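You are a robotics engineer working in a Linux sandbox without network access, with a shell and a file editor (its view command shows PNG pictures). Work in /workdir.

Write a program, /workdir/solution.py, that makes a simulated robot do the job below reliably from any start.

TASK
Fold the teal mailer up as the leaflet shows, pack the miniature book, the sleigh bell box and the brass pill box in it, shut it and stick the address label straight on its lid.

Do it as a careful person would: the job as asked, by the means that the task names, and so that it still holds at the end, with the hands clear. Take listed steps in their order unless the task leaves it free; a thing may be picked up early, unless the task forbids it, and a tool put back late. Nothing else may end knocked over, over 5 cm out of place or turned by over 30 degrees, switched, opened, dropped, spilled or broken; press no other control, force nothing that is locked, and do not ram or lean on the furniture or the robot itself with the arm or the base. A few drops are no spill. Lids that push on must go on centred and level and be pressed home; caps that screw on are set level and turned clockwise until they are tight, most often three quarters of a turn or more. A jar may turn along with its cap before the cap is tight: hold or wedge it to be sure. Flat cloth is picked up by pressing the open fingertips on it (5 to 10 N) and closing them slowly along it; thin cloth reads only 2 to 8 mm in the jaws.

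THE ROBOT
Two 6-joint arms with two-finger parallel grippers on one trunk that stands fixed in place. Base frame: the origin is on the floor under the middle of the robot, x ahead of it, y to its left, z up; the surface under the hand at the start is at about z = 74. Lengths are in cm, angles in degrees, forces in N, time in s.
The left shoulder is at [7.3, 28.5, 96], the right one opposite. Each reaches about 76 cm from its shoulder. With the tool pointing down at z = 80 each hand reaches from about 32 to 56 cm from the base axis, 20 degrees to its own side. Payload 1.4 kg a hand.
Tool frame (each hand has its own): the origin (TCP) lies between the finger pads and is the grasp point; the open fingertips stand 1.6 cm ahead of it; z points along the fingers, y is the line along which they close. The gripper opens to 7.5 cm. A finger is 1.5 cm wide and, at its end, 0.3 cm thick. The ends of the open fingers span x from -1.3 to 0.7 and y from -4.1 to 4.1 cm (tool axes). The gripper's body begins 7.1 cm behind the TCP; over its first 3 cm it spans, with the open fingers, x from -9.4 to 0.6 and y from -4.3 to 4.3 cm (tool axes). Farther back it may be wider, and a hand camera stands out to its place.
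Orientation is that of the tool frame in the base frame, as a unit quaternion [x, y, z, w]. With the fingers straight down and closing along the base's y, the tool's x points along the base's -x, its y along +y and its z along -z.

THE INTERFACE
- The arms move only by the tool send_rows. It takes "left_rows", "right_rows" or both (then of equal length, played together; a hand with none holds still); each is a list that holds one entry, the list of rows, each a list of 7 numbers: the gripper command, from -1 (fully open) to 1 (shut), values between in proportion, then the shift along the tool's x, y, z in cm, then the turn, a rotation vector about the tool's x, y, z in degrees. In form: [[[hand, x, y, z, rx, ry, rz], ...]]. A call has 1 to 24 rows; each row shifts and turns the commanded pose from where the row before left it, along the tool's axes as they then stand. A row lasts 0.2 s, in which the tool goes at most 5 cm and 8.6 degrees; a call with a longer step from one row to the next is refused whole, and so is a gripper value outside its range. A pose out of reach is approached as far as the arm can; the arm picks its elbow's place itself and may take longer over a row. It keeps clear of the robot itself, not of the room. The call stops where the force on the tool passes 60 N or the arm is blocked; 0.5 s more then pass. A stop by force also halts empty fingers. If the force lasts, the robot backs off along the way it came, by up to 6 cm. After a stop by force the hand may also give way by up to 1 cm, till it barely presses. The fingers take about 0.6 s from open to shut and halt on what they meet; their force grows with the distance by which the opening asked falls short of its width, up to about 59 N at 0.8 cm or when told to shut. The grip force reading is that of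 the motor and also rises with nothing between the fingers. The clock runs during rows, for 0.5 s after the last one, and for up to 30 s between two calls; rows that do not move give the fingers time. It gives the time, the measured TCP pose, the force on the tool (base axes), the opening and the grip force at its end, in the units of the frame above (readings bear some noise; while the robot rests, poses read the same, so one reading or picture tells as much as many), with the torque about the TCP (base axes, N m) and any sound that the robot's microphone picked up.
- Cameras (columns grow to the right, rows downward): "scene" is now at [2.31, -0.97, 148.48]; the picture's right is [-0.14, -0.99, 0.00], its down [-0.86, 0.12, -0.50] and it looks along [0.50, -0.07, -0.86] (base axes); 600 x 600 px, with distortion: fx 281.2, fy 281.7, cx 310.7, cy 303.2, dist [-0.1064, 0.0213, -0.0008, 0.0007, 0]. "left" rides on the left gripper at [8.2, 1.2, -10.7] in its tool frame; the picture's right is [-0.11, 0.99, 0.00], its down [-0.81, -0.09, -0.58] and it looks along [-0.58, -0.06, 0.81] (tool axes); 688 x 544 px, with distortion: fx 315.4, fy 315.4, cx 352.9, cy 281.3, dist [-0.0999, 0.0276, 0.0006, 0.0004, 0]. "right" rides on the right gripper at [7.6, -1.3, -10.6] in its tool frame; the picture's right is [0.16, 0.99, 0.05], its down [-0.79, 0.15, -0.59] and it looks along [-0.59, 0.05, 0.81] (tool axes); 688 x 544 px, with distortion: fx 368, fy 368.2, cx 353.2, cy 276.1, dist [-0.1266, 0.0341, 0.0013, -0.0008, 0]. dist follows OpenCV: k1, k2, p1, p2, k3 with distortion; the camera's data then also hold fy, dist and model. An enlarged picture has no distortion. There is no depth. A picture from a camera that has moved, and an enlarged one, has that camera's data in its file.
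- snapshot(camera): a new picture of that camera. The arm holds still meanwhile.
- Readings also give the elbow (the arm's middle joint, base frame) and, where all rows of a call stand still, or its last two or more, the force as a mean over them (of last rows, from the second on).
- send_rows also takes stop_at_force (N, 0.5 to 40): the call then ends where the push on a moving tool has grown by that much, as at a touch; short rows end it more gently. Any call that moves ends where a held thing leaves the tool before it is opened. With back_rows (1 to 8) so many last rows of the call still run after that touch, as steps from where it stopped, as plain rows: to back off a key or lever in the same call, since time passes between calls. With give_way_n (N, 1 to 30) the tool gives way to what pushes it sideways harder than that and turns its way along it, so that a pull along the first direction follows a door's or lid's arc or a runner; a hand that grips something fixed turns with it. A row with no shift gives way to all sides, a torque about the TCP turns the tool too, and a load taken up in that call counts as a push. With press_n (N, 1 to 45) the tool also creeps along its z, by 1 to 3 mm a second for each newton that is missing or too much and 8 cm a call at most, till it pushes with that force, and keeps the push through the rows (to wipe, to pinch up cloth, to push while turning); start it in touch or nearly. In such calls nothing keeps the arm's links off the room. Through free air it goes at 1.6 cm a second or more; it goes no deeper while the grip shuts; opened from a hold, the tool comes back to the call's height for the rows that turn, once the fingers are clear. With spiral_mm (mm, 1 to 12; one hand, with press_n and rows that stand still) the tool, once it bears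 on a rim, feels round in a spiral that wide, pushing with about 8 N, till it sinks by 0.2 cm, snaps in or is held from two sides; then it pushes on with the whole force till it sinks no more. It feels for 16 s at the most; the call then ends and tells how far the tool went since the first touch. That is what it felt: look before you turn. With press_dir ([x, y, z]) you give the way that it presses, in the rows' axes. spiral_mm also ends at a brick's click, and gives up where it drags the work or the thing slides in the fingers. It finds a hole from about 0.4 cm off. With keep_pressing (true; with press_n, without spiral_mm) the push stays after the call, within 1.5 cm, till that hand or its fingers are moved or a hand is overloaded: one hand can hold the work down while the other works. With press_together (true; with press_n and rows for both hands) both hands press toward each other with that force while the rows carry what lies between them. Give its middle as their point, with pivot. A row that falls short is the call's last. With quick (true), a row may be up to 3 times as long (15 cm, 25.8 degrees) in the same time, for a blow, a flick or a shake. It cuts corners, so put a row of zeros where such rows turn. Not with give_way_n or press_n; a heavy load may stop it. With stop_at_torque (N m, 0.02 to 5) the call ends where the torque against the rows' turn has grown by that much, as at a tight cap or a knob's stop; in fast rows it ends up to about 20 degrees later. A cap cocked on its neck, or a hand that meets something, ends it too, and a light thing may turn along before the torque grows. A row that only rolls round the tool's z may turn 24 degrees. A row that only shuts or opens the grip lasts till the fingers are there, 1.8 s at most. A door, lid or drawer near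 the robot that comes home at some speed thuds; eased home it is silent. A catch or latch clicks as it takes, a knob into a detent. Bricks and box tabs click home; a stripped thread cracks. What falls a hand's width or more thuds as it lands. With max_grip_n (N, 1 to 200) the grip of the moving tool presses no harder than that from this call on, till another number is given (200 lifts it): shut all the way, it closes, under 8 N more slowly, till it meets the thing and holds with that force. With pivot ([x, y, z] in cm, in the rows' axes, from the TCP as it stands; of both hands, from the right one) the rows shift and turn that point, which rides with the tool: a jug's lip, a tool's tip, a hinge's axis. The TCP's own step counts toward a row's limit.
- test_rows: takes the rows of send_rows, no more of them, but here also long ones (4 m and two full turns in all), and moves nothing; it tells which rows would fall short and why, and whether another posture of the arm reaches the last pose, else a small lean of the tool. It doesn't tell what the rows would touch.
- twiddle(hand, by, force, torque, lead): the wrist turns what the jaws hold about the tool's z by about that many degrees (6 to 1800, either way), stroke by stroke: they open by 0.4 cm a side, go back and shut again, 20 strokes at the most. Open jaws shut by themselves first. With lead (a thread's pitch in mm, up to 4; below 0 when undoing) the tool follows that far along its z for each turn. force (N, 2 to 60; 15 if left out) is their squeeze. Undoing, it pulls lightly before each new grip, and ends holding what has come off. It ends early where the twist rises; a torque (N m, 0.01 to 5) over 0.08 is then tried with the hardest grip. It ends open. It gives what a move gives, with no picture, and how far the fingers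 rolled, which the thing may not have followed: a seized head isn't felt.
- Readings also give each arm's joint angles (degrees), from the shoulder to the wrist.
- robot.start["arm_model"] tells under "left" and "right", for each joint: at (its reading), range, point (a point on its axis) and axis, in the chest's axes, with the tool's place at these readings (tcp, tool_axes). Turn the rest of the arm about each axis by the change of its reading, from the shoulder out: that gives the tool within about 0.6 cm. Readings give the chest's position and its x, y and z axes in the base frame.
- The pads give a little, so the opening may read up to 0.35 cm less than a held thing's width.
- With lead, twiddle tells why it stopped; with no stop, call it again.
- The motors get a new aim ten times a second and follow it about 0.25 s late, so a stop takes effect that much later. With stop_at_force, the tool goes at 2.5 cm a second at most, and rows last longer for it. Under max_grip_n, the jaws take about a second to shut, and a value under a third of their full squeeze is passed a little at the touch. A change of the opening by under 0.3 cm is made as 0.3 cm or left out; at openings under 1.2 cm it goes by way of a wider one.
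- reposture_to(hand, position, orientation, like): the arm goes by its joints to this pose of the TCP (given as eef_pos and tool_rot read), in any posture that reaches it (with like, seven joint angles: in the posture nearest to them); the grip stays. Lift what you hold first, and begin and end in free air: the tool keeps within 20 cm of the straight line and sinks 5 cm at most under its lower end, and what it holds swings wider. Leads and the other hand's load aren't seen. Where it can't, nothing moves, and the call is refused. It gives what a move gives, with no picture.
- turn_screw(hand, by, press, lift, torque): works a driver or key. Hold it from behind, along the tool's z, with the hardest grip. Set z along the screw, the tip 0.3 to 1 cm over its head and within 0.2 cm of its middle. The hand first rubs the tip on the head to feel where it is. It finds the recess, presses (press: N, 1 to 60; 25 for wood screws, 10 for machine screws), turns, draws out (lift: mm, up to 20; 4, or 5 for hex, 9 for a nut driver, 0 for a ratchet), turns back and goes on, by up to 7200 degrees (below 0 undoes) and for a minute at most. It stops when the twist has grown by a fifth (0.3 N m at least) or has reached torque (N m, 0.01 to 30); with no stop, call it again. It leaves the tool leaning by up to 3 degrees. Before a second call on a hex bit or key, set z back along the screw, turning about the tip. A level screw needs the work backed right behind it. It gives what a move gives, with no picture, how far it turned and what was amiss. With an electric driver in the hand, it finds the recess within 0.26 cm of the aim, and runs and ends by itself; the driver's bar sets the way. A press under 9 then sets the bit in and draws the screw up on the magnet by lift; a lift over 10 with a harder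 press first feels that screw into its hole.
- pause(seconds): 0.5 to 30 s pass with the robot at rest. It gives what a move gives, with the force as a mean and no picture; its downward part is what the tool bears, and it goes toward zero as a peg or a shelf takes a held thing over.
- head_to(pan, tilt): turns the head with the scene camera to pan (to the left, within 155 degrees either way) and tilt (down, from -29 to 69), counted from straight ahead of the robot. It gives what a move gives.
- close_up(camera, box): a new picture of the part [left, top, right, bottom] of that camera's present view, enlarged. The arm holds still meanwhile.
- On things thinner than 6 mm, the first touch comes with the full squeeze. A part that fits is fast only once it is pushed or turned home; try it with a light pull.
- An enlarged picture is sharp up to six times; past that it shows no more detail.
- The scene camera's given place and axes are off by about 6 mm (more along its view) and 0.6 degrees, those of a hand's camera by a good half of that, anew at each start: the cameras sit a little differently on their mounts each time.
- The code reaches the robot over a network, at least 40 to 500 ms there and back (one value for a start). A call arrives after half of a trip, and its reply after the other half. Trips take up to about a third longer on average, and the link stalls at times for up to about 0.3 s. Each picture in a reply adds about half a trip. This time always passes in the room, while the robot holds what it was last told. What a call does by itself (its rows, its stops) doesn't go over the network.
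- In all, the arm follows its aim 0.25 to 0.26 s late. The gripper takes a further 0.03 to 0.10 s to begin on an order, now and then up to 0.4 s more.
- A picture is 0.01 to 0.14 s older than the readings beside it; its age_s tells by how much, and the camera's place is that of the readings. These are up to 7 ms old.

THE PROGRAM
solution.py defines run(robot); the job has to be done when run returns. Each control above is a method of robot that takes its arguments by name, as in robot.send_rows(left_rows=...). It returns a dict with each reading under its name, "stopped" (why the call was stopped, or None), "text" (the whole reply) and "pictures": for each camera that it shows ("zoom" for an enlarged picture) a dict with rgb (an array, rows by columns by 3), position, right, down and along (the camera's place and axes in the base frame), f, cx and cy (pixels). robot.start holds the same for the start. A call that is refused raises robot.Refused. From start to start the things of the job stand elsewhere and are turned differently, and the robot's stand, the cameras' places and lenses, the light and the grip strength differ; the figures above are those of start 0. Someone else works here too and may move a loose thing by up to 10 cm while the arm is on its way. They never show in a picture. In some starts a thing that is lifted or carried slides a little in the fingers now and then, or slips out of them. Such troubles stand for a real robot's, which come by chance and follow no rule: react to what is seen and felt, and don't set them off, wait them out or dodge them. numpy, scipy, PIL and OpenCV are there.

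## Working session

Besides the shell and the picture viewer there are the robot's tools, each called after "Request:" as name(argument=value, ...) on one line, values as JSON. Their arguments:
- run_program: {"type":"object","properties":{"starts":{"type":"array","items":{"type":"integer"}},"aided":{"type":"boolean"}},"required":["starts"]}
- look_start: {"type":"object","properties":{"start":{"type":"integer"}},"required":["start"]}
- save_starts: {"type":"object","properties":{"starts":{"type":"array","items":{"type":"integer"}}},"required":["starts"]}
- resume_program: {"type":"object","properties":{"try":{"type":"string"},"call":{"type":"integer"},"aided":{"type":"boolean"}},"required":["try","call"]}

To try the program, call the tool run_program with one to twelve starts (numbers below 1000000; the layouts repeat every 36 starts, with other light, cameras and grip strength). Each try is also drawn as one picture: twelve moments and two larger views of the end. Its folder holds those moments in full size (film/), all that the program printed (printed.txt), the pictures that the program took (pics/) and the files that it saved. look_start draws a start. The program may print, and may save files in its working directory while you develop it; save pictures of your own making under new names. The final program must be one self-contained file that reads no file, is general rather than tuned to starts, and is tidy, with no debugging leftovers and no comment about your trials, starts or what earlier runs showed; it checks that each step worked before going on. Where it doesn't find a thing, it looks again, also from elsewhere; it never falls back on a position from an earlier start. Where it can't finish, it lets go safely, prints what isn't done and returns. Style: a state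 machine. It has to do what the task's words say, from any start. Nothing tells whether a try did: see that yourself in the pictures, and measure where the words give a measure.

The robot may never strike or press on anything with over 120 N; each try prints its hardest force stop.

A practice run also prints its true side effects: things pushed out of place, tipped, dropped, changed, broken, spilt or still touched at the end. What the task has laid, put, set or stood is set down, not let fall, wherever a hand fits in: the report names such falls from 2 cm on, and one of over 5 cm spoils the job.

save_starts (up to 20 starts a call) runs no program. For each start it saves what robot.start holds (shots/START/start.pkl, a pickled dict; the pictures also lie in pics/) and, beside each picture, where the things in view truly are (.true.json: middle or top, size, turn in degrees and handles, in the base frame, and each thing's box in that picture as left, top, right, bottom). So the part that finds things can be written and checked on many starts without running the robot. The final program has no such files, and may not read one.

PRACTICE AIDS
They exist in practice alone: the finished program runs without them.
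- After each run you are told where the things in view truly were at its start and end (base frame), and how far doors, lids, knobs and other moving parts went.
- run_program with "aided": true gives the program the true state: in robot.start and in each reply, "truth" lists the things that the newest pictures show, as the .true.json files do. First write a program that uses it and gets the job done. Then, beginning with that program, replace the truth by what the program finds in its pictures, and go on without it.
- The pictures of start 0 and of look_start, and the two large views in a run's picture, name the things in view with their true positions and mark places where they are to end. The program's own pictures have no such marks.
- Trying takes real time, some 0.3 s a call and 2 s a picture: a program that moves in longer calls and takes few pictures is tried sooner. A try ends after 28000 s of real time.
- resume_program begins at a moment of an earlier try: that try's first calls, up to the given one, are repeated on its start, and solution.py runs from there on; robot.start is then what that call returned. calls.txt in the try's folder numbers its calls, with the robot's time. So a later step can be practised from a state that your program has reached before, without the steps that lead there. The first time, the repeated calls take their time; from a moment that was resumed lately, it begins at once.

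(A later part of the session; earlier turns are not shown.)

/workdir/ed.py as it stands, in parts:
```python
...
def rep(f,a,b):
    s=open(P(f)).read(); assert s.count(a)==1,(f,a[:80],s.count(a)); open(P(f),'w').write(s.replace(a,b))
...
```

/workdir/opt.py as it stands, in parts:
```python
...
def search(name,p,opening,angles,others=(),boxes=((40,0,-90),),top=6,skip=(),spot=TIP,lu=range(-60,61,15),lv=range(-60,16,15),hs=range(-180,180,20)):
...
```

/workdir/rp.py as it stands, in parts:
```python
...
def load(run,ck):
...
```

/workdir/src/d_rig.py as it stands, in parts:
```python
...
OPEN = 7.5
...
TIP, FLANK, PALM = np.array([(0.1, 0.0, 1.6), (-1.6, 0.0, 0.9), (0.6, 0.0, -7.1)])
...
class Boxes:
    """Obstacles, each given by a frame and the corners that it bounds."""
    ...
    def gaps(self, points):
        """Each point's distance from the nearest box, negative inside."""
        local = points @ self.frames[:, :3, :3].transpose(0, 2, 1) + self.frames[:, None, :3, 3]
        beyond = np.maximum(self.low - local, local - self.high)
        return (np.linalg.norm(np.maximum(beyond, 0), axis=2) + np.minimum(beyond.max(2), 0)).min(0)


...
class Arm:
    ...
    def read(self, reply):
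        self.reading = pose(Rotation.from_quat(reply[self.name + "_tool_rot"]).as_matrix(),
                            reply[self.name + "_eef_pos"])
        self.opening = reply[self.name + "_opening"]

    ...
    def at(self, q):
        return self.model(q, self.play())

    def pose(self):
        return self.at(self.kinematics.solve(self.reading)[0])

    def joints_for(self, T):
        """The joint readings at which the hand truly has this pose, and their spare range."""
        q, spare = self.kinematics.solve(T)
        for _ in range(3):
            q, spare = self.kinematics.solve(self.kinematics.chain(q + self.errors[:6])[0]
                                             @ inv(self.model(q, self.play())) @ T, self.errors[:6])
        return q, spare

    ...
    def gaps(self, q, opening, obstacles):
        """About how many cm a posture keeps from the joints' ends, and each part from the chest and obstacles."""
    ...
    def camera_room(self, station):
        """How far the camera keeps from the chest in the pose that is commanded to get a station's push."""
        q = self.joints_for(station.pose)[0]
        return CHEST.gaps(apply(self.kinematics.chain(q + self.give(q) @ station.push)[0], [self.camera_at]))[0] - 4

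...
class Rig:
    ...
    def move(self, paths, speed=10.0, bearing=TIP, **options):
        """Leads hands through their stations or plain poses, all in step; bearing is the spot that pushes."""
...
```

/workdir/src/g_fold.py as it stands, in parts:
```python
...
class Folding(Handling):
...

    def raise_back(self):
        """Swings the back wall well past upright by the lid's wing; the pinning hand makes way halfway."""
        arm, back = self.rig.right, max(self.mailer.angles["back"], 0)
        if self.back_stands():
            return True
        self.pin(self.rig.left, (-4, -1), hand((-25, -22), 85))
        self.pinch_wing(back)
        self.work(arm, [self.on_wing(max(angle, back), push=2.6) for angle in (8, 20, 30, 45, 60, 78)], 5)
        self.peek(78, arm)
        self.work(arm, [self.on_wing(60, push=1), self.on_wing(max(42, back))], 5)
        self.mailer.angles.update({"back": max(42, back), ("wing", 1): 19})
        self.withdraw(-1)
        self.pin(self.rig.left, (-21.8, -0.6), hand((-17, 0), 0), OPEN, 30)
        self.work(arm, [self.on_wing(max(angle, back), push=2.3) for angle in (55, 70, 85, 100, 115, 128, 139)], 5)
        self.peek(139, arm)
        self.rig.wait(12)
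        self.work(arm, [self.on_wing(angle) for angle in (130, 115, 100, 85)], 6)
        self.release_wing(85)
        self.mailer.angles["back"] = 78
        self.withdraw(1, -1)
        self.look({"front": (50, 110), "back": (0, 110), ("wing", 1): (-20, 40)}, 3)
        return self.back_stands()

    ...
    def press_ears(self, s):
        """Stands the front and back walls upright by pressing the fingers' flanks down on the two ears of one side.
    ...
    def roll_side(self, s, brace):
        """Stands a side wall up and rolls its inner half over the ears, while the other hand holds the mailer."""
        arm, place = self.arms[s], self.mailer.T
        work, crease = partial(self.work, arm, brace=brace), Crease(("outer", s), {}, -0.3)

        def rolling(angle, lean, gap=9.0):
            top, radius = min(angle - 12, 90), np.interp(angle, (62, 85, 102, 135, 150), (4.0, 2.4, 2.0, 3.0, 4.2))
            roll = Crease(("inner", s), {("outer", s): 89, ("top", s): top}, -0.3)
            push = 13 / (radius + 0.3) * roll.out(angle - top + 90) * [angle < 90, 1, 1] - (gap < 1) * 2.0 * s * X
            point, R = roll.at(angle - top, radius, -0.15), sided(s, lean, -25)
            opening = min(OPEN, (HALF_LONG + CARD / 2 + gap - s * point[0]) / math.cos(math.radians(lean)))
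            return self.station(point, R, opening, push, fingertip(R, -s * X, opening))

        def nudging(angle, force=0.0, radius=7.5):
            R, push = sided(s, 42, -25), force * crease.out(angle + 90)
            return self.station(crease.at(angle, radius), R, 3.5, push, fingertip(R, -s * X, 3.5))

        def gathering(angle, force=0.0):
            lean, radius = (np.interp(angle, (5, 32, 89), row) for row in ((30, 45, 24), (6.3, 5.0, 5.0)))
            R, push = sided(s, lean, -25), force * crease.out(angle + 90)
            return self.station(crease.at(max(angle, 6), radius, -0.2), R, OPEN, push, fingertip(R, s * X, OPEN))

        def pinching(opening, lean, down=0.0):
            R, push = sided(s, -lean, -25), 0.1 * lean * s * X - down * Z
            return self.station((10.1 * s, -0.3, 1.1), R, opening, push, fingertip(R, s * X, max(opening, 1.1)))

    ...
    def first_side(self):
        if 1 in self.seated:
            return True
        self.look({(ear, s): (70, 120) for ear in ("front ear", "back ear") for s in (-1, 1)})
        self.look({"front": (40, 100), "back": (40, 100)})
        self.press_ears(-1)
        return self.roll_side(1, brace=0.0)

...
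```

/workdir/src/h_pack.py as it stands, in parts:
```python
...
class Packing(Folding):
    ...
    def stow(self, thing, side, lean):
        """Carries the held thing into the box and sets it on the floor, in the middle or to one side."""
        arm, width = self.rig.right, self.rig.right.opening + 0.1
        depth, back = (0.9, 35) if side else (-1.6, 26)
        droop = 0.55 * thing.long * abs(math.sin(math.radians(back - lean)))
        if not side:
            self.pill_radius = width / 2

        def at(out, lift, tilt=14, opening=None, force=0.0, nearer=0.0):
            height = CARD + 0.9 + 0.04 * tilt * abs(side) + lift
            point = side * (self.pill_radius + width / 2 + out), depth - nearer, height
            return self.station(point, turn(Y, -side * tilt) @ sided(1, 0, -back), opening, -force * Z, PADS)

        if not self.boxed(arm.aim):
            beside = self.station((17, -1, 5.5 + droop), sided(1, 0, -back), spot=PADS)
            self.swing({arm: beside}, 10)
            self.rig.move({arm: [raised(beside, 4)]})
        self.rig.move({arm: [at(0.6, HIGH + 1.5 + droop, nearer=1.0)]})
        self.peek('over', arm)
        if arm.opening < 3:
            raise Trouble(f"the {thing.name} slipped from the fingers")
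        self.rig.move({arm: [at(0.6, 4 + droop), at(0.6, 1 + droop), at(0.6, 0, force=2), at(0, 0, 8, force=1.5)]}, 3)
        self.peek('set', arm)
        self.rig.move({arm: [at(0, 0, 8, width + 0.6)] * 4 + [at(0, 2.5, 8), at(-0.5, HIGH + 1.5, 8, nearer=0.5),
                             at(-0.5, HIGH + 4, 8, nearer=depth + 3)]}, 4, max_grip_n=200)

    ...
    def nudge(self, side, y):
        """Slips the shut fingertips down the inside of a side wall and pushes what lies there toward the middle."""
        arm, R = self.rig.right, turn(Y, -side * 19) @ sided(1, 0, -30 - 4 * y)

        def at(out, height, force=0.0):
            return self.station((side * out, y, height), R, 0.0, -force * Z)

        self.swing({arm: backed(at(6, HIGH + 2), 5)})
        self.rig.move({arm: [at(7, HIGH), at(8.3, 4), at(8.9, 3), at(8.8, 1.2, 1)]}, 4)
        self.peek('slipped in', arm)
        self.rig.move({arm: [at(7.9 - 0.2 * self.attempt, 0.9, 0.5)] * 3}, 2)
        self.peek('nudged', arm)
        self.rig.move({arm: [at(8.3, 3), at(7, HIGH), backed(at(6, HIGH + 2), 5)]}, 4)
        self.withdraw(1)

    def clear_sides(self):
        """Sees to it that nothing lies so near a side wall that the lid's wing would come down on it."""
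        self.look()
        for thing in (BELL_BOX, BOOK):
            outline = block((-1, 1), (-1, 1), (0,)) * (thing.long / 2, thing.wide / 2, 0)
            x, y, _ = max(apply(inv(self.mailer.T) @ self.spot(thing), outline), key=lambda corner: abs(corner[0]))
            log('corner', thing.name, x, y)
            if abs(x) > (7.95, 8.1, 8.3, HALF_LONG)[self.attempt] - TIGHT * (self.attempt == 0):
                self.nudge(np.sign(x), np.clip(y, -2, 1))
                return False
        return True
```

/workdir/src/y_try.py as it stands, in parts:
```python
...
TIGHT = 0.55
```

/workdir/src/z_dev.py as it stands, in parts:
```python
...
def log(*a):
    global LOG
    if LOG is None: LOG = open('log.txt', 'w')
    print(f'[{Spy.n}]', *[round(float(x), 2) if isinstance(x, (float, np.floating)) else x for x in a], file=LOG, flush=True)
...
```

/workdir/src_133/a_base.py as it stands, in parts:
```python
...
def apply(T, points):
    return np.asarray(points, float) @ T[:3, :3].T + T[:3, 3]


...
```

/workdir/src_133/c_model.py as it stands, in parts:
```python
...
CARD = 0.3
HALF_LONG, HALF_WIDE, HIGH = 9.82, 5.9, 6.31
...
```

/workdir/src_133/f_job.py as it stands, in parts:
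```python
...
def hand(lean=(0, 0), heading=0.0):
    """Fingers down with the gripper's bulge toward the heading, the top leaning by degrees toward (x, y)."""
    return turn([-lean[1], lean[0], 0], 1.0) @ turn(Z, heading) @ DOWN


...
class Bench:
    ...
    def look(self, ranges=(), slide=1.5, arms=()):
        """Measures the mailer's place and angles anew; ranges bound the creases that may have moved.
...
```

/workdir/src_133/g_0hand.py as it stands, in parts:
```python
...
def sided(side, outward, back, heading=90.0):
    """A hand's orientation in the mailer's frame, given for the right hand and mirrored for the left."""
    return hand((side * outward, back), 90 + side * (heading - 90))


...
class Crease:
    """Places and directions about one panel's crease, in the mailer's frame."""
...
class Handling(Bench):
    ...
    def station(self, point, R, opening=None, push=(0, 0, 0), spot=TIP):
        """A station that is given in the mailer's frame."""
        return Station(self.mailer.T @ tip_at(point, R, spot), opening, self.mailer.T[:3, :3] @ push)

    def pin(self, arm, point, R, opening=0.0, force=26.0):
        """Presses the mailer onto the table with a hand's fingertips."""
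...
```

View /workdir/pics/m.png

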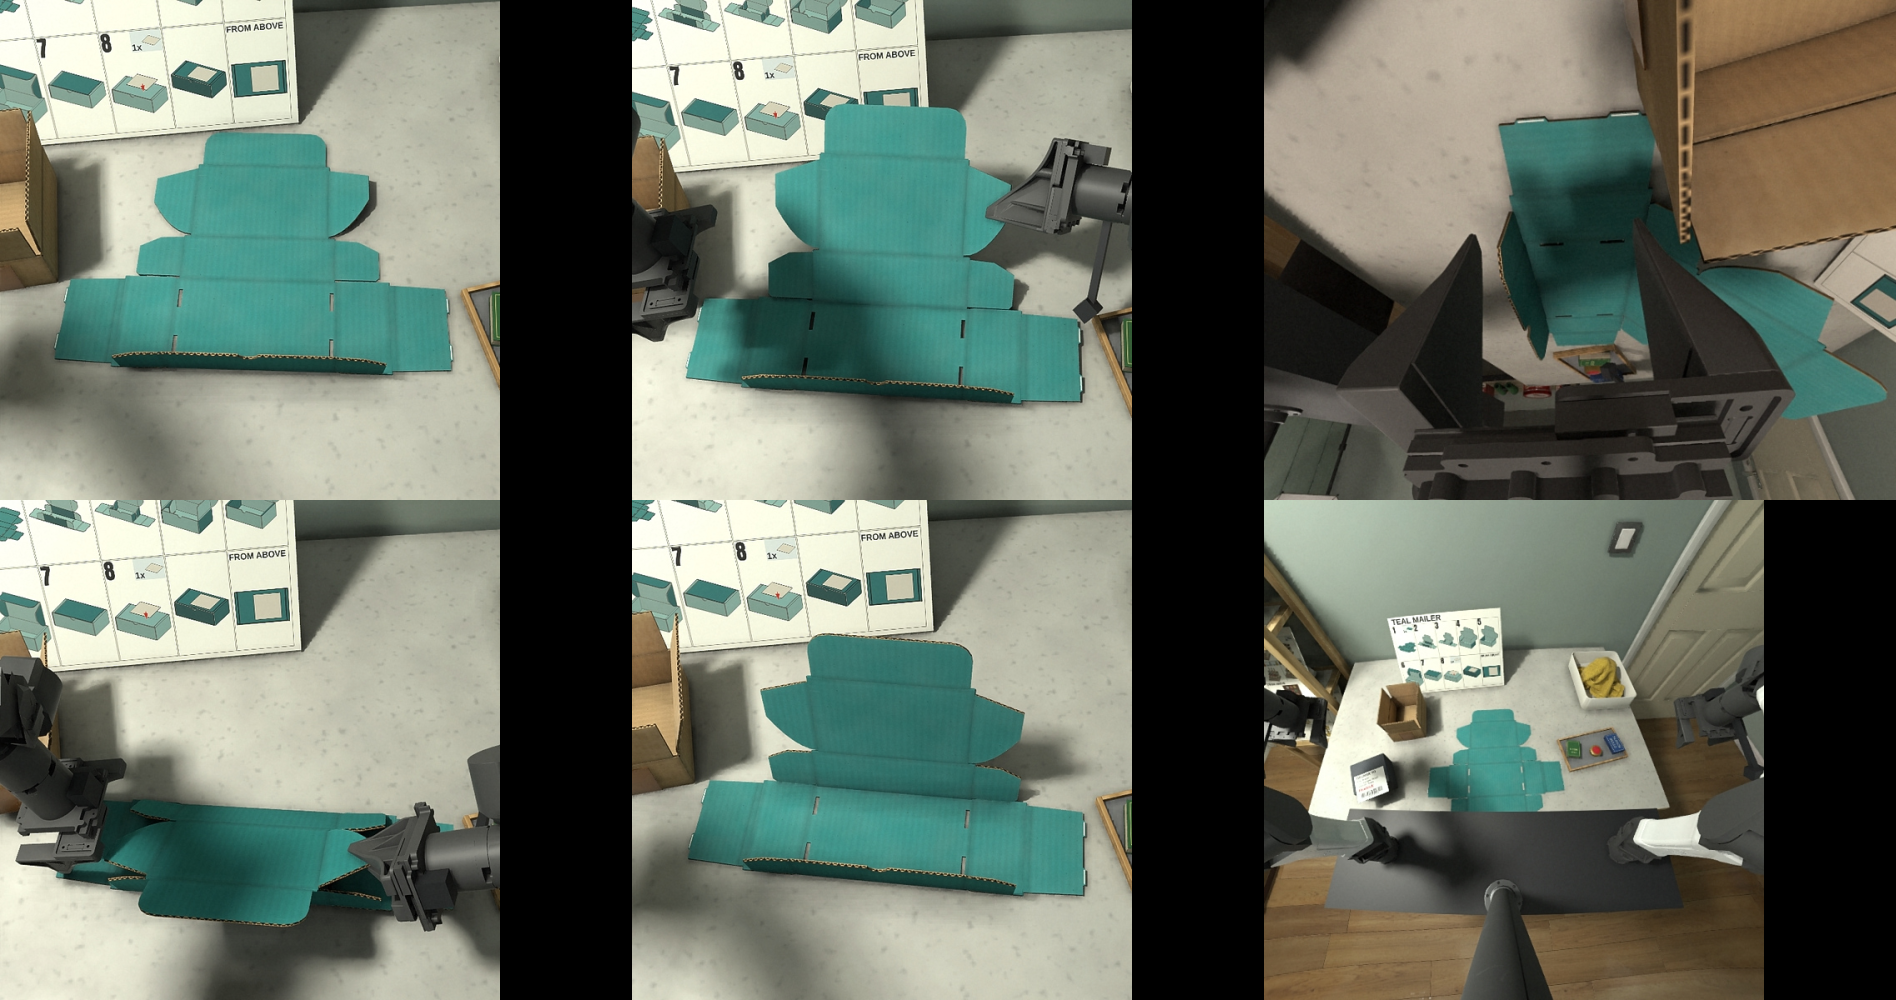

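```bash
cd /workdir && cat rp.py | head -50; sed -n '/def gaps/,/def room/p' src/d_rig.py | head -20; grep -n "BALLS" -A4 src/*.py | head -24; sed -n '/^def hand/,/^def /p' src/*.py | head; sed -n '/def obstacles/,/def /p' src/f_job.py
```

```text
"""rp.py run ck action : replay from a checkpoint with a perfect robot; prints nearest arm joints to the carton"""
import sys,types,numpy as np,traceback
S=types.ModuleType('S'); sys.modules['S']=S; exec(compile(open('/workdir/solution.py').read(),'solution.py','exec'),S.__dict__)
from S import *
def load(run,ck):
    class R:
        Refused=ValueError
    st,j=restore(f'runs/{run}/ck{int(ck):03d}.pkl',R()); S.JOB=j; S.log=lambda *a:print('  log',*a)
    def follow(tracks,bearing=None,**k):
        for arm,tr in tracks.items():
            best=None
            for T,o,p in tr:
                T=arm.within_reach(T); q=arm.joints_for(T)[0]; Tm,P,A=arm.kinematics.chain(q+arm.errors[:6])
                P=apply(arm.at(q)@inv(Tm),P)
                g=Boxes([j.fixtures['carton']]).gaps(np.vstack([P[2:5],P[4]-5*A[4]]))
                if best is None or g.min()<best[0].min(): best=g,P[2:5].round(1).tolist(),q.round(), np.linalg.norm(arm.at(q)[:3,3]-Tm[:3,3])
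                arm.aim,arm.grip,arm.push=T,o,np.array(p,float); arm.reading=arm.kinematics.chain(q)[0]; arm.opening=max(o,.26)
            if best[0].min()<9: print([f.name for f in traceback.extract_stack() if f.filename=='solution.py'][-2:],arm.name,len(tr),*best)
    j.rig.follow=follow; j.rig.wait=lambda *a:None; j.rig.anchor=lambda a:None
    for f in ('look','feel','sight'): setattr(j,f,lambda *a,**k:None)
    j.peek=lambda t,*a:print('  peek',t)
    return j
if __name__=='__main__':
    j=load(*sys.argv[1:3]); eval('j.'+sys.argv[3])
    def gaps(self, points):
        """Each point's distance from the nearest box, negative inside."""
        local = points @ self.frames[:, :3, :3].transpose(0, 2, 1) + self.frames[:, None, :3, 3]
        beyond = np.maximum(self.low - local, local - self.high)
        return (np.linalg.norm(np.maximum(beyond, 0), axis=2) + np.minimum(beyond.max(2), 0)).min(0)


CHEST = Boxes([(np.eye(4), block((-12, 15), (-42, 42), (79, 84))), (np.eye(4), block((-12, 10), (-7, 7), (84, 150))),
               *((pose(p=(6, y, 84)), block((-5, 5), (-5, 5), (0, 16))) for y in (-30, 30))])
# Shifts of the hand at the start and at the end of a swing.
DETOURS = sorted(product((0 * Z, 8 * Z, 15 * Z, 8 * X, 8 * Z - 7 * X), repeat=2), key=lambda pair: np.abs(pair).sum())

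# A hand's pose, its opening (None keeps it) and the force in newtons that its fingertips exert there.
Station = namedtuple("Station", "pose opening push", defaults=(None, (0.0, 0.0, 0.0)))


class Arm:
    """An arm's readings and command, and the calibration that links them to the hand's true pose."""

    def __init__(self, start, name):
def hand(lean=(0, 0), heading=0.0):
    """Fingers down with the gripper's bulge toward the heading, the top leaning by degrees toward (x, y)."""
    return turn([-lean[1], lean[0], 0], 1.0) @ turn(Z, heading) @ DOWN


def tip_at(point, R, spot=TIP):
    def obstacles(self, arm=None, place=None):
        """The table, the mailer at its own or another place, what stands around and, for an arm, the other hand."""
        boxes = [(pose(p=self.table * Z), TABLE), *self.fixtures.values()]
        if self.mailer:
            place = self.mailer.T if place is None else place
            boxes += zip((place @ T for T in folded(self.mailer.angles).values()), OUTLINES)
        if arm:
            other = self.arms[-arm.side]
            boxes += [(other.aim, block((-10, 1.5), (-5.5, 5.5), (-21, -4))),
                      (other.aim, other.camera_at + block((-8, 3), (-3, 3), (-3, 3)))]
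        return Boxes(boxes)

    def swing(self, goals, speed=18.0):
```

```bash
cd /workdir && sed -n '/def gaps(self, q/,/def room/p' src/d_rig.py; cat > pb.py <<'E'
from rp import *
import glob,re
seen=set()
for lg in sorted(glob.glob('runs/1[1-3]*_start*/log.txt'),reverse=True):
    t=open(lg).read(); m=re.search(r'\[(\d+)\] STATE raise the back wall',t)
    run=lg.split('/')[1]; lay=int(run.split('start')[1])%36
    if not m or lay in seen: continue
    try: j=load(run,m[1])
    except Exception as e: continue
    if 'carton' not in j.fixtures: continue
    seen.add(lay)
    j.mailer.T=pose(p=(1.4,.5,0))@j.mailer.T
    F=Boxes(j.fixtures.values()); a=j.rig.left
    def room(lean,back,h,y=-.6):
        R=hand((-lean,-back),h); p=np.array([-21.8,y,.3])
        return min(a.room(j.station(p+u*(6*Z-4*R[:,2]),R).pose,F) for u in (0,.5,1))
    r0=room(17,0,0)
    if r0<1.5: print(run,lay,'r0 %.1f'%r0,' '.join(f'{o}:{room(*o):.1f}' for o in [(17,0,12),(17,0,24),(17,0,-12),(17,0,-24),(12,0,0),(12,0,12),(17,0,0,-1.4),(17,0,12,-1.4)]))
print(sorted(seen))
E
python3 pb.py 2>&1 | grep -v '  log'
```

```text
    def gaps(self, q, opening, obstacles):
        """About how many cm a posture keeps from the joints' ends, and each part from the chest and obstacles."""
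        def balls(T, joints, axes):
            return np.vstack([joints[2:5], (joints[2] + joints[3]) / 2, joints[4] - 5 * axes[4], apply(T, parts)])

        parts = np.vstack([self.camera_at, block((-8, -4.4, -1), (-3.5, 3.5), (-8,)),
                           *(block((x,), (-opening / 2, opening / 2), (z,)) for x, z in ((-1.5, -3), (0, 1)))])
        radii = np.repeat([4, 2, 0.6], [5, 9, 2])
        true = balls(self.at(q), *self.kinematics.chain(q + self.errors[:6])[1:])
        chest = np.minimum(CHEST.gaps(true), CHEST.gaps(balls(*self.kinematics.chain(q)))) - 1.5
        nearest = np.minimum(obstacles.gaps(true), chest)
        return np.r_[((self.kinematics.range - q[:, None]) * [-1, 1]).min() / 3, nearest - radii]

    def room(self, T, obstacles):
134_start286 34 r0 -0.1 (17, 0, 12):-0.1 (17, 0, 24):0.1 (17, 0, -12):0.0 (17, 0, -24):-0.1 (12, 0, 0):0.7 (12, 0, 12):0.9 (17, 0, 0, -1.4):-0.1 (17, 0, 12, -1.4):-0.1
134_start283 31 r0 -0.6 (17, 0, 12):0.9 (17, 0, 24):1.2 (17, 0, -12):-1.8 (17, 0, -24):-5.3 (12, 0, 0):-0.1 (12, 0, 12):1.3 (17, 0, 0, -1.4):0.1 (17, 0, 12, -1.4):1.6
134_start282 30 r0 1.1 (17, 0, 12):-0.0 (17, 0, 24):-0.1 (17, 0, -12):1.2 (17, 0, -24):-1.2 (12, 0, 0):1.7 (12, 0, 12):0.9 (17, 0, 0, -1.4):0.5 (17, 0, 12, -1.4):-0.2
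134_start277 25 r0 -1.9 (17, 0, 12):-2.2 (17, 0, 24):-2.3 (17, 0, -12):-3.3 (17, 0, -24):-4.3 (12, 0, 0):-1.7 (12, 0, 12):-2.0 (17, 0, 0, -1.4):-1.1 (17, 0, 12, -1.4):-1.4
134_start273 21 r0 0.5 (17, 0, 12):0.5 (17, 0, 24):0.6 (17, 0, -12):0.4 (17, 0, -24):-0.1 (12, 0, 0):1.5 (12, 0, 12):1.5 (17, 0, 0, -1.4):0.5 (17, 0, 12, -1.4):0.5
134_start264 12 r0 0.1 (17, 0, 12):0.1 (17, 0, 24):-0.1 (17, 0, -12):0.2 (17, 0, -24):0.4 (12, 0, 0):0.6 (12, 0, 12):0.3 (17, 0, 0, -1.4):0.2 (17, 0, 12, -1.4):0.1
134_start258 6 r0 0.2 (17, 0, 12):0.1 (17, 0, 24):0.3 (17, 0, -12):0.9 (17, 0, -24):-2.7 (12, 0, 0):1.4 (12, 0, 12):1.2 (17, 0, 0, -1.4):0.1 (17, 0, 12, -1.4):0.1
134_start224 8 r0 0.4 (17, 0, 12):0.4 (17, 0, 24):0.6 (17, 0, -12):0.5 (17, 0, -24):1.3 (12, 0, 0):1.4 (12, 0, 12):1.4 (17, 0, 0, -1.4):0.4 (17, 0, 12, -1.4):0.4
134_start217 1 r0 1.2 (17, 0, 12):1.3 (17, 0, 24):1.7 (17, 0, -12):1.3 (17, 0, -24):1.7 (12, 0, 0):2.4 (12, 0, 12):2.5 (17, 0, 0, -1.4):1.3 (17, 0, 12, -1.4):1.4
126_start56 20 r0 0.2 (17, 0, 12):0.1 (17, 0, 24):0.2 (17, 0, -12):1.2 (17, 0, -24):0.6 (12, 0, 0):1.3 (12, 0, 12):1.1 (17, 0, 0, -1.4):0.1 (17, 0, 12, -1.4):0.1
126_start55 19 r0 -0.1 (17, 0, 12):-0.1 (17, 0, 24):0.0 (17, 0, -12):0.1 (17, 0, -24):0.3 (12, 0, 0):0.9 (12, 0, 12):0.9 (17, 0, 0, -1.4):-0.1 (17, 0, 12, -1.4):-0.1
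126_start40 4 r0 0.3 (17, 0, 12):0.6 (17, 0, 24):0.5 (17, 0, -12):-0.5 (17, 0, -24):-1.8 (12, 0, 0):0.5 (12, 0, 12):0.9 (17, 0, 0, -1.4):0.3 (17, 0, 12, -1.4):0.6
126_start171 27 r0 -0.2 (17, 0, 12):-0.2 (17, 0, 24):-0.1 (17, 0, -12):-0.2 (17, 0, -24):-0.0 (12, 0, 0):0.7 (12, 0, 12):0.6 (17, 0, 0, -1.4):-0.2 (17, 0, 12, -1.4):-0.2
126_start137 29 r0 0.2 (17, 0, 12):0.2 (17, 0, 24):0.3 (17, 0, -12):0.3 (17, 0, -24):0.5 (12, 0, 0):1.2 (12, 0, 12):1.2 (17, 0, 0, -1.4):0.2 (17, 0, 12, -1.4):0.2
123_start33 33 r0 0.3 (17, 0, 12):0.3 (17, 0, 24):0.4 (17, 0, -12):0.4 (17, 0, -24):0.6 (12, 0, 0):1.3 (12, 0, 12):1.3 (17, 0, 0, -1.4):0.3 (17, 0, 12, -1.4):0.3
123_start179 35 r0 0.3 (17, 0, 12):0.2 (17, 0, 24):0.3 (17, 0, -12):-1.0 (17, 0, -24):-2.9 (12, 0, 0):0.7 (12, 0, 12):1.3 (17, 0, 0, -1.4):0.3 (17, 0, 12, -1.4):0.2
123_start158 14 r0 0.5 (17, 0, 12):0.5 (17, 0, 24):0.6 (17, 0, -12):0.8 (17, 0, -24):-2.3 (12, 0, 0):1.5 (12, 0, 12):1.5 (17, 0, 0, -1.4):0.5 (17, 0, 12, -1.4):0.5
123_start147 3 r0 0.2 (17, 0, 12):0.2 (17, 0, 24):0.3 (17, 0, -12):0.3 (17, 0, -24):0.5 (12, 0, 0):1.1 (12, 0, 12):1.2 (17, 0, 0, -1.4):0.2 (17, 0, 12, -1.4):0.2
122_start7 7 r0 1.1 (17, 0, 12):2.8 (17, 0, 24):4.0 (17, 0, -12):-0.4 (17, 0, -24):-0.6 (12, 0, 0):1.3 (12, 0, 12):2.9 (17, 0, 0, -1.4):1.9 (17, 0, 12, -1.4):3.6
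122_start13 13 r0 1.0 (17, 0, 12):2.5 (17, 0, 24):3.6 (17, 0, -12):-0.2 (17, 0, -24):-1.2 (12, 0, 0):1.5 (12, 0, 12):3.0 (17, 0, 0, -1.4):1.7 (17, 0, 12, -1.4):3.2
119_start9 9 r0 -0.5 (17, 0, 12):1.1 (17, 0, 24):2.7 (17, 0, -12):-2.2 (17, 0, -24):-6.1 (12, 0, 0):-0.7 (12, 0, 12):1.0 (17, 0, 0, -1.4):0.3 (17, 0, 12, -1.4):1.9
119_start11 11 r0 1.3 (17, 0, 12):0.1 (17, 0, 24):-0.1 (17, 0, -12):-1.4 (17, 0, -24):-5.7 (12, 0, 0):1.9 (12, 0, 12):0.9 (17, 0, 0, -1.4):0.7 (17, 0, 12, -1.4):-0.2
119_start10 10 r0 0.2 (17, 0, 12):0.1 (17, 0, 24):0.2 (17, 0, -12):0.3 (17, 0, -24):0.2 (12, 0, 0):1.2 (12, 0, 12):1.2 (17, 0, 0, -1.4):0.2 (17, 0, 12, -1.4):0.1
119_start0 0 r0 0.1 (17, 0, 12):0.8 (17, 0, 24):2.3 (17, 0, -12):0.2 (17, 0, -24):0.4 (12, 0, 0):1.1 (12, 0, 12):1.7 (17, 0, 0, -1.4):0.3 (17, 0, 12, -1.4):1.4
118_start5 5 r0 -0.0 (17, 0, 12):-0.0 (17, 0, 24):0.1 (17, 0, -12):0.8 (17, 0, -24):-0.8 (12, 0, 0):0.9 (12, 0, 12):0.9 (17, 0, 0, -1.4):-0.0 (17, 0, 12, -1.4):-0.0
118_start28 28 r0 0.5 (17, 0, 12):0.6 (17, 0, 24):0.9 (17, 0, -12):0.6 (17, 0, -24):0.7 (12, 0, 0):1.5 (12, 0, 12):1.5 (17, 0, 0, -1.4):0.5 (17, 0, 12, -1.4):0.6
117_start32 32 r0 -0.5 (17, 0, 12):-0.5 (17, 0, 24):-0.3 (17, 0, -12):0.2 (17, 0, -24):-0.6 (12, 0, 0):0.4 (12, 0, 12):0.4 (17, 0, 0, -1.4):-0.5 (17, 0, 12, -1.4):-0.5
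116_start22 22 r0 0.8 (17, 0, 12):0.8 (17, 0, 24):0.8 (17, 0, -12):1.6 (17, 0, -24):1.9 (12, 0, 0):1.8 (12, 0, 12):1.7 (17, 0, 0, -1.4):0.8 (17, 0, 12, -1.4):0.8
116_start18 18 r0 0.6 (17, 0, 12):0.7 (17, 0, 24):0.8 (17, 0, -12):0.7 (17, 0, -24):-0.6 (12, 0, 0):1.7 (12, 0, 12):1.7 (17, 0, 0, -1.4):0.6 (17, 0, 12, -1.4):0.7
[0, 1, 2, 3, 4, 5, 6, 7, 8, 9, 10, 11, 12, 13, 14, 16, 17, 18, 19, 20, 21, 22, 23, 25, 26, 27, 28, 29, 30, 31, 32, 33, 34, 35]
```

```bash
cd /workdir && cat > pb.py <<'E'
from rp import *
import glob,re
for run in '134_start277 134_start283 119_start9 126_start40'.split():
    t=open(f'runs/{run}/log.txt').read(); m=re.search(r'\[(\d+)\] STATE raise the back wall',t)
    j=load(run,m[1]); print(run, j.mailer.T[:2,3], re.findall(r'\] (?:78|139) .*?(@\S+)',t))
    j.mailer.T=pose(p=(1.4,.5,0))@j.mailer.T
    F=Boxes(j.fixtures.values()); a=j.rig.left
    def room(lean,back,h,y=-.6):
        R=hand((-lean,-back),h); p=np.array([-21.8,y,.3])
        g=np.array([a.gaps(a.joints_for(j.station(p+u*(6*Z-4*R[:,2]),R).pose)[0],OPEN,F)[:-4] for u in (0,.5,1)])
        k=np.unravel_index(g.argmin(),g.shape)
        return f'{g.min():.1f}({k[0]},{k[1]}) c{a.camera_room(j.station(p,R,push=-30*Z)):.0f}'
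    print(' | '.join(f'{o}:{room(*o)}' for o in [(17,0,0),(17,0,12),(17,0,24),(17,6,0),(17,6,12),(17,6,24),(17,12,0),(17,12,12),(17,6,12,-1.4),(17,12,12,-1.4),(17,6,0,-1.4),(17,0,12,-2.2)]))
E
python3 pb.py 2>&1 | grep -v '  log'; grep -hE '\] (78|139) |STATE raise the back|goal' runs/134_*/log.txt | grep -A3 -B1 'raise the back' | sed -E 's/\|.*//' | grep -oE 'goal.*|@.*' | paste - - - 
```

```text
134_start277 [40.56  4.46] ['@41.2,4.4,-92', '@40.2,4.8,-97']
(17, 0, 0):-1.9(0,12) c21 | (17, 0, 12):-2.2(0,12) c20 | (17, 0, 24):-2.3(0,12) c19 | (17, 6, 0):-0.9(0,12) c18 | (17, 6, 12):-1.2(0,12) c17 | (17, 6, 24):-1.3(0,12) c16 | (17, 12, 0):0.2(0,12) c16 | (17, 12, 12):-0.2(0,12) c14 | (17, 6, 12, -1.4):-0.4(0,12) c17 | (17, 12, 12, -1.4):0.6(0,12) c14 | (17, 6, 0, -1.4):-0.1(0,12) c18 | (17, 0, 12, -2.2):-0.6(0,12) c19
134_start283 [39.88 16.68] ['@39.8,16.2,-95', '@38.9,16.5,-99']
(17, 0, 0):-0.6(0,6) c23 | (17, 0, 12):0.9(0,6) c22 | (17, 0, 24):1.2(0,12) c21 | (17, 6, 0):0.4(0,6) c20 | (17, 6, 12):1.9(0,6) c19 | (17, 6, 24):2.0(0,12) c18 | (17, 12, 0):1.5(0,6) c18 | (17, 12, 12):2.9(0,6) c16 | (17, 6, 12, -1.4):2.6(0,6) c18 | (17, 12, 12, -1.4):3.6(0,11) c16 | (17, 6, 0, -1.4):1.1(0,6) c19 | (17, 0, 12, -2.2):2.3(0,6) c20
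119_start9 [39.4 13.7] ['@39.9,13.6,-96', '@39.1,13.9,-99']
(17, 0, 0):-0.5(0,6) c23 | (17, 0, 12):1.1(0,6) c22 | (17, 0, 24):2.7(0,6) c21 | (17, 6, 0):0.6(0,6) c21 | (17, 6, 12):2.2(0,6) c20 | (17, 6, 24):2.6(0,6) c19 | (17, 12, 0):1.7(0,6) c18 | (17, 12, 12):2.5(0,6) c17 | (17, 6, 12, -1.4):2.8(0,6) c19 | (17, 12, 12, -1.4):2.1(0,6) c16 | (17, 6, 0, -1.4):1.4(0,6) c20 | (17, 0, 12, -2.2):2.7(0,6) c21
126_start40 [46.5   3.91] ['@46.8,3.2,-98', '@45.7,3.4,-101']
(17, 0, 0):0.3(0,11) c29 | (17, 0, 12):0.6(0,11) c28 | (17, 0, 24):0.5(0,8) c27 | (17, 6, 0):-0.0(0,11) c27 | (17, 6, 12):0.3(0,11) c25 | (17, 6, 24):0.4(0,6) c24 | (17, 12, 0):-0.3(0,11) c24 | (17, 12, 12):0.2(0,11) c23 | (17, 6, 12, -1.4):0.5(0,11) c25 | (17, 12, 12, -1.4):0.3(0,6) c22 | (17, 6, 0, -1.4):0.1(0,11) c26 | (17, 0, 12, -2.2):0.6(0,6) c27
goal [ 40.37 -11.  ] -90.0	@40.4,-8.3,-92 	@39.7,-8.0,-95 tilt4 
goal [40.5 -7. ] -90.0	goal [39.73  1.77] -90.0	@39.6,2.6,-94 
@39.1,2.8,-95 tilt3 	goal [40.5   1.78] -90.0	goal [ 39.5 -12. ] -90.0
@40.1,-10.8,-92 	@39.9,-10.6,-93 tilt4 	goal [ 40.5 -12. ] -90.0
goal [39.5  -1.31] -90.0	@38.4,-2.2,-90 	@37.5,-2.2,-93 tilt1 
goal [40.5  -1.49] -90.0	goal [39.66  7.  ] -90.0	@40.0,7.3,-98 
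@40.2,7.5,-100 tilt3 	goal [40.5  7. ] -90.0	goal [43. -4.] -90.0
@45.5,-3.4,-97 	@43.9,-2.3,-100 tilt1 	goal [43.   -2.93] -90.0
goal [43.   -1.55] -90.0	@45.1,-1.8,-95 	@43.9,-1.8,-99 
goal [43.   -2.15] -90.0	goal [39.5   4.29] -90.0	@41.2,4.4,-92 
@40.2,4.8,-97 tilt4 	goal [40.5   4.06] -87.0	goal [40.5 -2.8] -90.0
@40.5,-3.1,-93 	@39.7,-3.0,-96 tilt3 	goal [40.5  -2.87] -90.0
goal [43. 13.] -90.0	@45.4,13.2,-84 	@45.1,13.1,-86 tilt3 
goal [43. 13.] -90.0	goal [39.86 16.  ] -90.0	@39.8,16.2,-95 
@38.9,16.5,-99 tilt2 	goal [40.5 15. ] -90.0	goal [ 39.5 -12. ] -90.0
@39.1,-10.9,-94 	@38.6,-10.7,-96 tilt4 	goal [ 40.5 -12. ] -90.0
```

```bash
cd /workdir && cp -r src src_134 && cat > e.py <<'E'
from ed import *
rep('h_pack',"(0.9, 35) if side else (-1.6, 26)","(0.9, 35) if side else (-2.1, 21)")
rep('h_pack',"HIGH + 1.5 + droop, nearer=1.0)","HIGH + 1.5 + droop, nearer=abs(side))")
rep('h_pack','''        def at(out, height, force=0.0):
            return self.station((side * out, y, height), R, 0.0, -force * Z)
''','''        def at(out, height, down=0.0, inward=0.0):
            return self.station((side * out, y, height), R, 0.0, (-side * inward, 0, -down))
''')
rep('h_pack','''        self.rig.move({arm: [at(7.9 - 0.2 * self.attempt, 0.9, 0.5)] * 3}, 2)
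''','''        # Where the gap is too narrow, the fingertips come down on the thing and draw it along by friction.
        height = apply(arm.pose(), TIP)[2] - self.table
        forces = (3.0, 1.6) if height > 1.6 else (0.3, 0.6)
        self.rig.move({arm: [at(7.9 - 0.2 * self.attempt, height, *forces)] * 4}, 2)
''')
rep('h_pack',"(7.95, 8.1, 8.3, HALF_LONG)[self.attempt] - TIGHT * (self.attempt == 0):","(7.8, 7.85, 7.95, HALF_LONG)[self.attempt]:")
rep('g_fold','''        work, crease = partial(self.work, arm, brace=brace), Crease(("outer", s), {}, -0.3)
''','''        work, crease = partial(self.work, arm, brace=brace), Crease(("outer", s), {}, -0.3)
        # The hand leans back far enough for its body to pass the lid's wing.
        back = np.interp(self.mailer.angles["wing", s], (2, 20), (-25, -36))
''')
rep('g_fold',"roll.at(angle - top, radius, -0.15), sided(s, lean, -25)","roll.at(angle - top, radius, -0.15), sided(s, lean, back)")
rep('g_fold',"sided(s, 42, -25), force","sided(s, 42, back), force")
rep('g_fold',"R, push = sided(s, lean, -25), force","R, push = sided(s, lean, back), force")
rep('g_fold',"sided(s, -lean, -25)","sided(s, -lean, back)")
rep('g_fold','''        self.look({"front": (40, 100), "back": (40, 100)})
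        self.press_ears(-1)''','''        self.look({"front": (40, 100), "back": (40, 100), ("wing", 1): (-10, 50)})
        self.press_ears(-1)''')
rep('g_fold','''        self.pin(self.rig.left, (-21.8, -0.6), hand((-17, 0), 0), OPEN, 30)
''','''        self.pin_flap_end()
''')
rep('g_fold','''    def raise_back(self):''','''    def pin_flap_end(self):
        """Pins the far end of the left flap with spread fingers, dodging what stands beside it."""
        arm, fixtures = self.rig.left, Boxes(self.fixtures.values())
        holds = [((-21.8, y, CARD), hand((-17, 0), heading), opening)
                 for y, opening in ((-0.6, OPEN), (-1.9, 5.8)) for heading in (0, 10)]
        self.look(slide=2.0)
        merits = [min(arm.room(self.station(*hold).pose, fixtures), 0.8) - 0.2 * k for k, hold in enumerate(holds)]
        log('holds', np.array(merits))
        self.pin(arm, *holds[np.argmax(merits)], 30)

    def raise_back(self):''')
E
python3 e.py; sed -n '/def look(/,/def survey/p' src/f_job.py | head -40; sed -n '/def move(/,/def /p' src/d_rig.py; cat all.py | head -50
```

```text
    def look(self, ranges=(), slide=1.5, arms=()):
        """Measures the mailer's place and angles anew; ranges bound the creases that may have moved.

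        After a poor match it searches the table, and then allows for creases that have sprung back. It gives the
        pictures that it took last.
        """
        T, angles, results = self.mailer.T, self.mailer.angles, []
        for sprung, lost in product(({}, self.springy()), (False, True)):
            self.mailer.T, self.mailer.angles = T, dict(angles)
            if lost:
                search_mailer(self.mailer, self.rig.picture(), 16, range(-48, 49, 8))
            pictures = [self.overview(), *map(self.rig.picture, arms)]
            expected, matched = track_mailer(self.mailer, pictures, 4 if sprung else slide, sprung | dict(ranges))
            log('tipshift', *[self.mailer.T[:3, :3].T @ (apply(p.T @ inv(p.arm.mount()), TIP) - apply(p.arm.pose(), TIP)) for p in pictures[1:]]) if arms else 0
            log('LOOK', self.mailer.T[:2, 3].round(1), round(rotvec(self.mailer.T)[2], 1), fmt({k: self.mailer.angles[k] for k in [*sprung, *ranges]}, -1), f'{matched.sum()}/{expected.sum():.0f}', *[f'{nm(n)}:{b}/{a:.0f}' for n, a, b in zip(NAMES, expected, matched) if n in ranges and b < .5 * a], '| true', truth_text())
            merit = matched.sum() - (0.3 if sprung else 0.2) * expected.sum()
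            results.append((merit, self.mailer.T, self.mailer.angles))
            if matched.sum() >= 0.6 * expected.sum():
                return pictures
        merit, self.mailer.T, self.mailer.angles = max(results, key=lambda result: result[0])
        if merit < 0:
            self.mailer.T, self.mailer.angles = T, angles
            raise Trouble("the mailer is lost from sight")
        return pictures

    def turn_head(self, pan, tilt):
        self.rig.take(self.rig.robot.head_to(pan=pan, tilt=tilt))
        self.scene = self.rig.picture()

    def find_blank(self):
        """Finds the flat blank, and by its known shape the table's height and the head camera's aim."""
        self.rest(*self.arms.values())
        self.turn_head(*((0, 62), (20, 55), (-20, 55))[self.attempt % 3])
        mailer = Mailer(pose(p=(42, 0, self.table)))
        if search_mailer(mailer, self.scene, 32, range(0, 360, 8)) < 0.45:
            return False
        self.mailer = mailer
        view = self.overview()
        given = view.T
        expected, matched, _ = fit_mailer(mailer, [view], 3.0, {}, [(1.5, 0.7)], (2.5, 1.5, 0.8, 0.4, 0.2))
    def move(self, paths, speed=10.0, bearing=TIP, **options):
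        """Leads hands through their stations or plain poses, all in step; bearing is the spot that pushes."""
        tracks = {arm: [Station(arm.aim, arm.grip, arm.push)] for arm in paths}
        for stations in zip(*paths.values()):
            legs = {}
            for arm, station in zip(paths, stations):
                start, (T, opening, push) = tracks[arm][-1], station if isinstance(station, tuple) else Station(station)
                legs[arm] = (start, Station(T, start.opening if opening is None else opening, np.array(push, float)))
            rows = max(max(np.divide((*apart(a.pose, b.pose), np.linalg.norm(a.push - b.push)),
                                     (0.2 * speed, min(7.0, 2.5 + 0.5 * speed), 2.5))) for a, b in legs.values())
            rows = max(1, math.ceil(rows - 0.02))
            for arm, (a, b) in legs.items():
                tracks[arm] += [Station(between(a.pose, b.pose, share), a.opening + share * (b.opening - a.opening),
                                        a.push + share * (b.push - a.push)) for share in np.arange(1, rows + 1) / rows]
        return self.follow({arm: track[1:] for arm, track in tracks.items()}, bearing, **options)

    def follow(self, tracks, bearing=TIP, **options):
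"""all.py layouts [first last] : kinematic run of the whole chain on the true layouts"""
from dry import *
import dry,grid
from lay import things
worst=grid.worst; _c=grid._clear
def clear3(Ts,ops,real=True):
    r=_c(Ts,ops,real)
    if real:
        for n in HANDS:
            a,t=spheres(n,Ts[n],ops[n])
            for k,b in S.JOB.fixtures.items():
                d=Boxes([b]).gaps(a[:,:3])-a[:,3]
                if d.min()<r.get('fix',(99,))[0]: r['fix']=(d.min(),n[0]+t[d.argmin()]+'/'+k)
    return r
grid._clear=clear3
def world(n):
    T=things(n); M=T['teal mailer']; dz=74-(M['centre'][2]-.15)
    P=lambda t,z=None:pose(turn(Z,t['yaw']),(*t['centre'][:2],t['centre'][2]+dz if z is None else z))
    j,r=setup(*M['centre'][:2],M['yaw']); r.quiet=True
    s=pickle.load(open(f'shots/{n}/start.pkl','rb')); p=Picture(s['pictures']['scene']); z=74-dz
    for h in HANDS: p.hide(Arm(s,h).solids())
    if 'address label' in T: j.label=P(T['address label'])
    else: j.label=pose(p=dz*Z)@match_label(p,pose(p=(42,28,z+7.5)),36,.4,range(-180,1,10))[0]
    j.fixtures['feeder']=j.label,np.vstack([FEEDER,LABEL])
    if 'order tray' in T: t=T['order tray']; j.fixtures['tray']=P(t,74),block(*[(-a/2,a/2) for a in t['size'][:2]],(0,2.4))
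    C,m=find_carton(p,pose(p=(64,34,z)))
    if m>.45: j.fixtures['carton']=pose(p=dz*Z)@C,CARTON
    K=pickle.load(open('cartons.pkl','rb'))
    if n in K: j.fixtures['carton']=K[n],CARTON
    for a in j.arms.values(): a.pushing=lambda a=a:a.push
    j.is_shut=lambda:(j.swing({j.rig.right: j.station((13.5,-2,5),sided(1,45,0,180),OPEN)}),j.withdraw(1))
    j.look=lambda ranges=(),slide=0,arms=():j.mailer.angles.update(front=88,back=88) if len(arms)==2 else None
    j.look_at_side=lambda s:None; j.find_label=lambda p:True; j.rig.picture=lambda *a,**k:None
    return j,r
def peel(j):
    arm=j.rig.left; at=partial(j.on_label,j.label); j.plan_pinch([j.mailer.T]); j.swing({arm:at(-6,3,4.)})
    j.rig.move({arm:[at(-5,-1.8,4.),at(-3.2,-1.8,4.),at(-2.4,.3,4.),at(-1.8,.35),at(-4,9)]}); j.label_on_lid=lambda:j.mailer.T@ON_LID
W,E,R1,B=grid.W,grid.E,grid.R1,grid.B
AFTER={'crease the':dict(front=22),'raise the front':dict(front=82),"lid's wing":dict(Wr=27),'back wall':dict(W,Wr=5),'right ears':dict(FEr=92,BEr=92),'left ears in':dict(E,front=82,back=81),'right side up':dict(Or=40),'left side up':dict(Ol=40),'right side over':R1,'left side over':B,'right wing':dict(Wr=95),'left wing':dict(Wl=95),'tuck':dict(tuck=51),'lower':dict(lid=35)}
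if __name__=='__main__':
  for n in eval(sys.argv[1]):
    j,r=world(n); st_=j.states(); out=[]; goals=[]; sw=[]; j.peek=lambda t,*a:sw.append(t[4:]) if 'ear' in str(t) else 0; S.log=lambda *a:goals.append(f'L{a[1]}') if a and str(a[0])=='wing lean' and a[1]<55 else 0
    for k,(name,state) in enumerate(st_.items()):
        if k<4: continue
        worst.clear(); e=''; r.least=.9 if 'side over' in name else .25
        moving=any(w in name for w in('ready','square','room','turn the'))
        if moving or len(sys.argv)<3 or any(w in name for w in sys.argv[2].split(',')):
          try:
            if name=='pack the book': grid.stow(j)
            elif name.startswith('peel'): peel(j)
```

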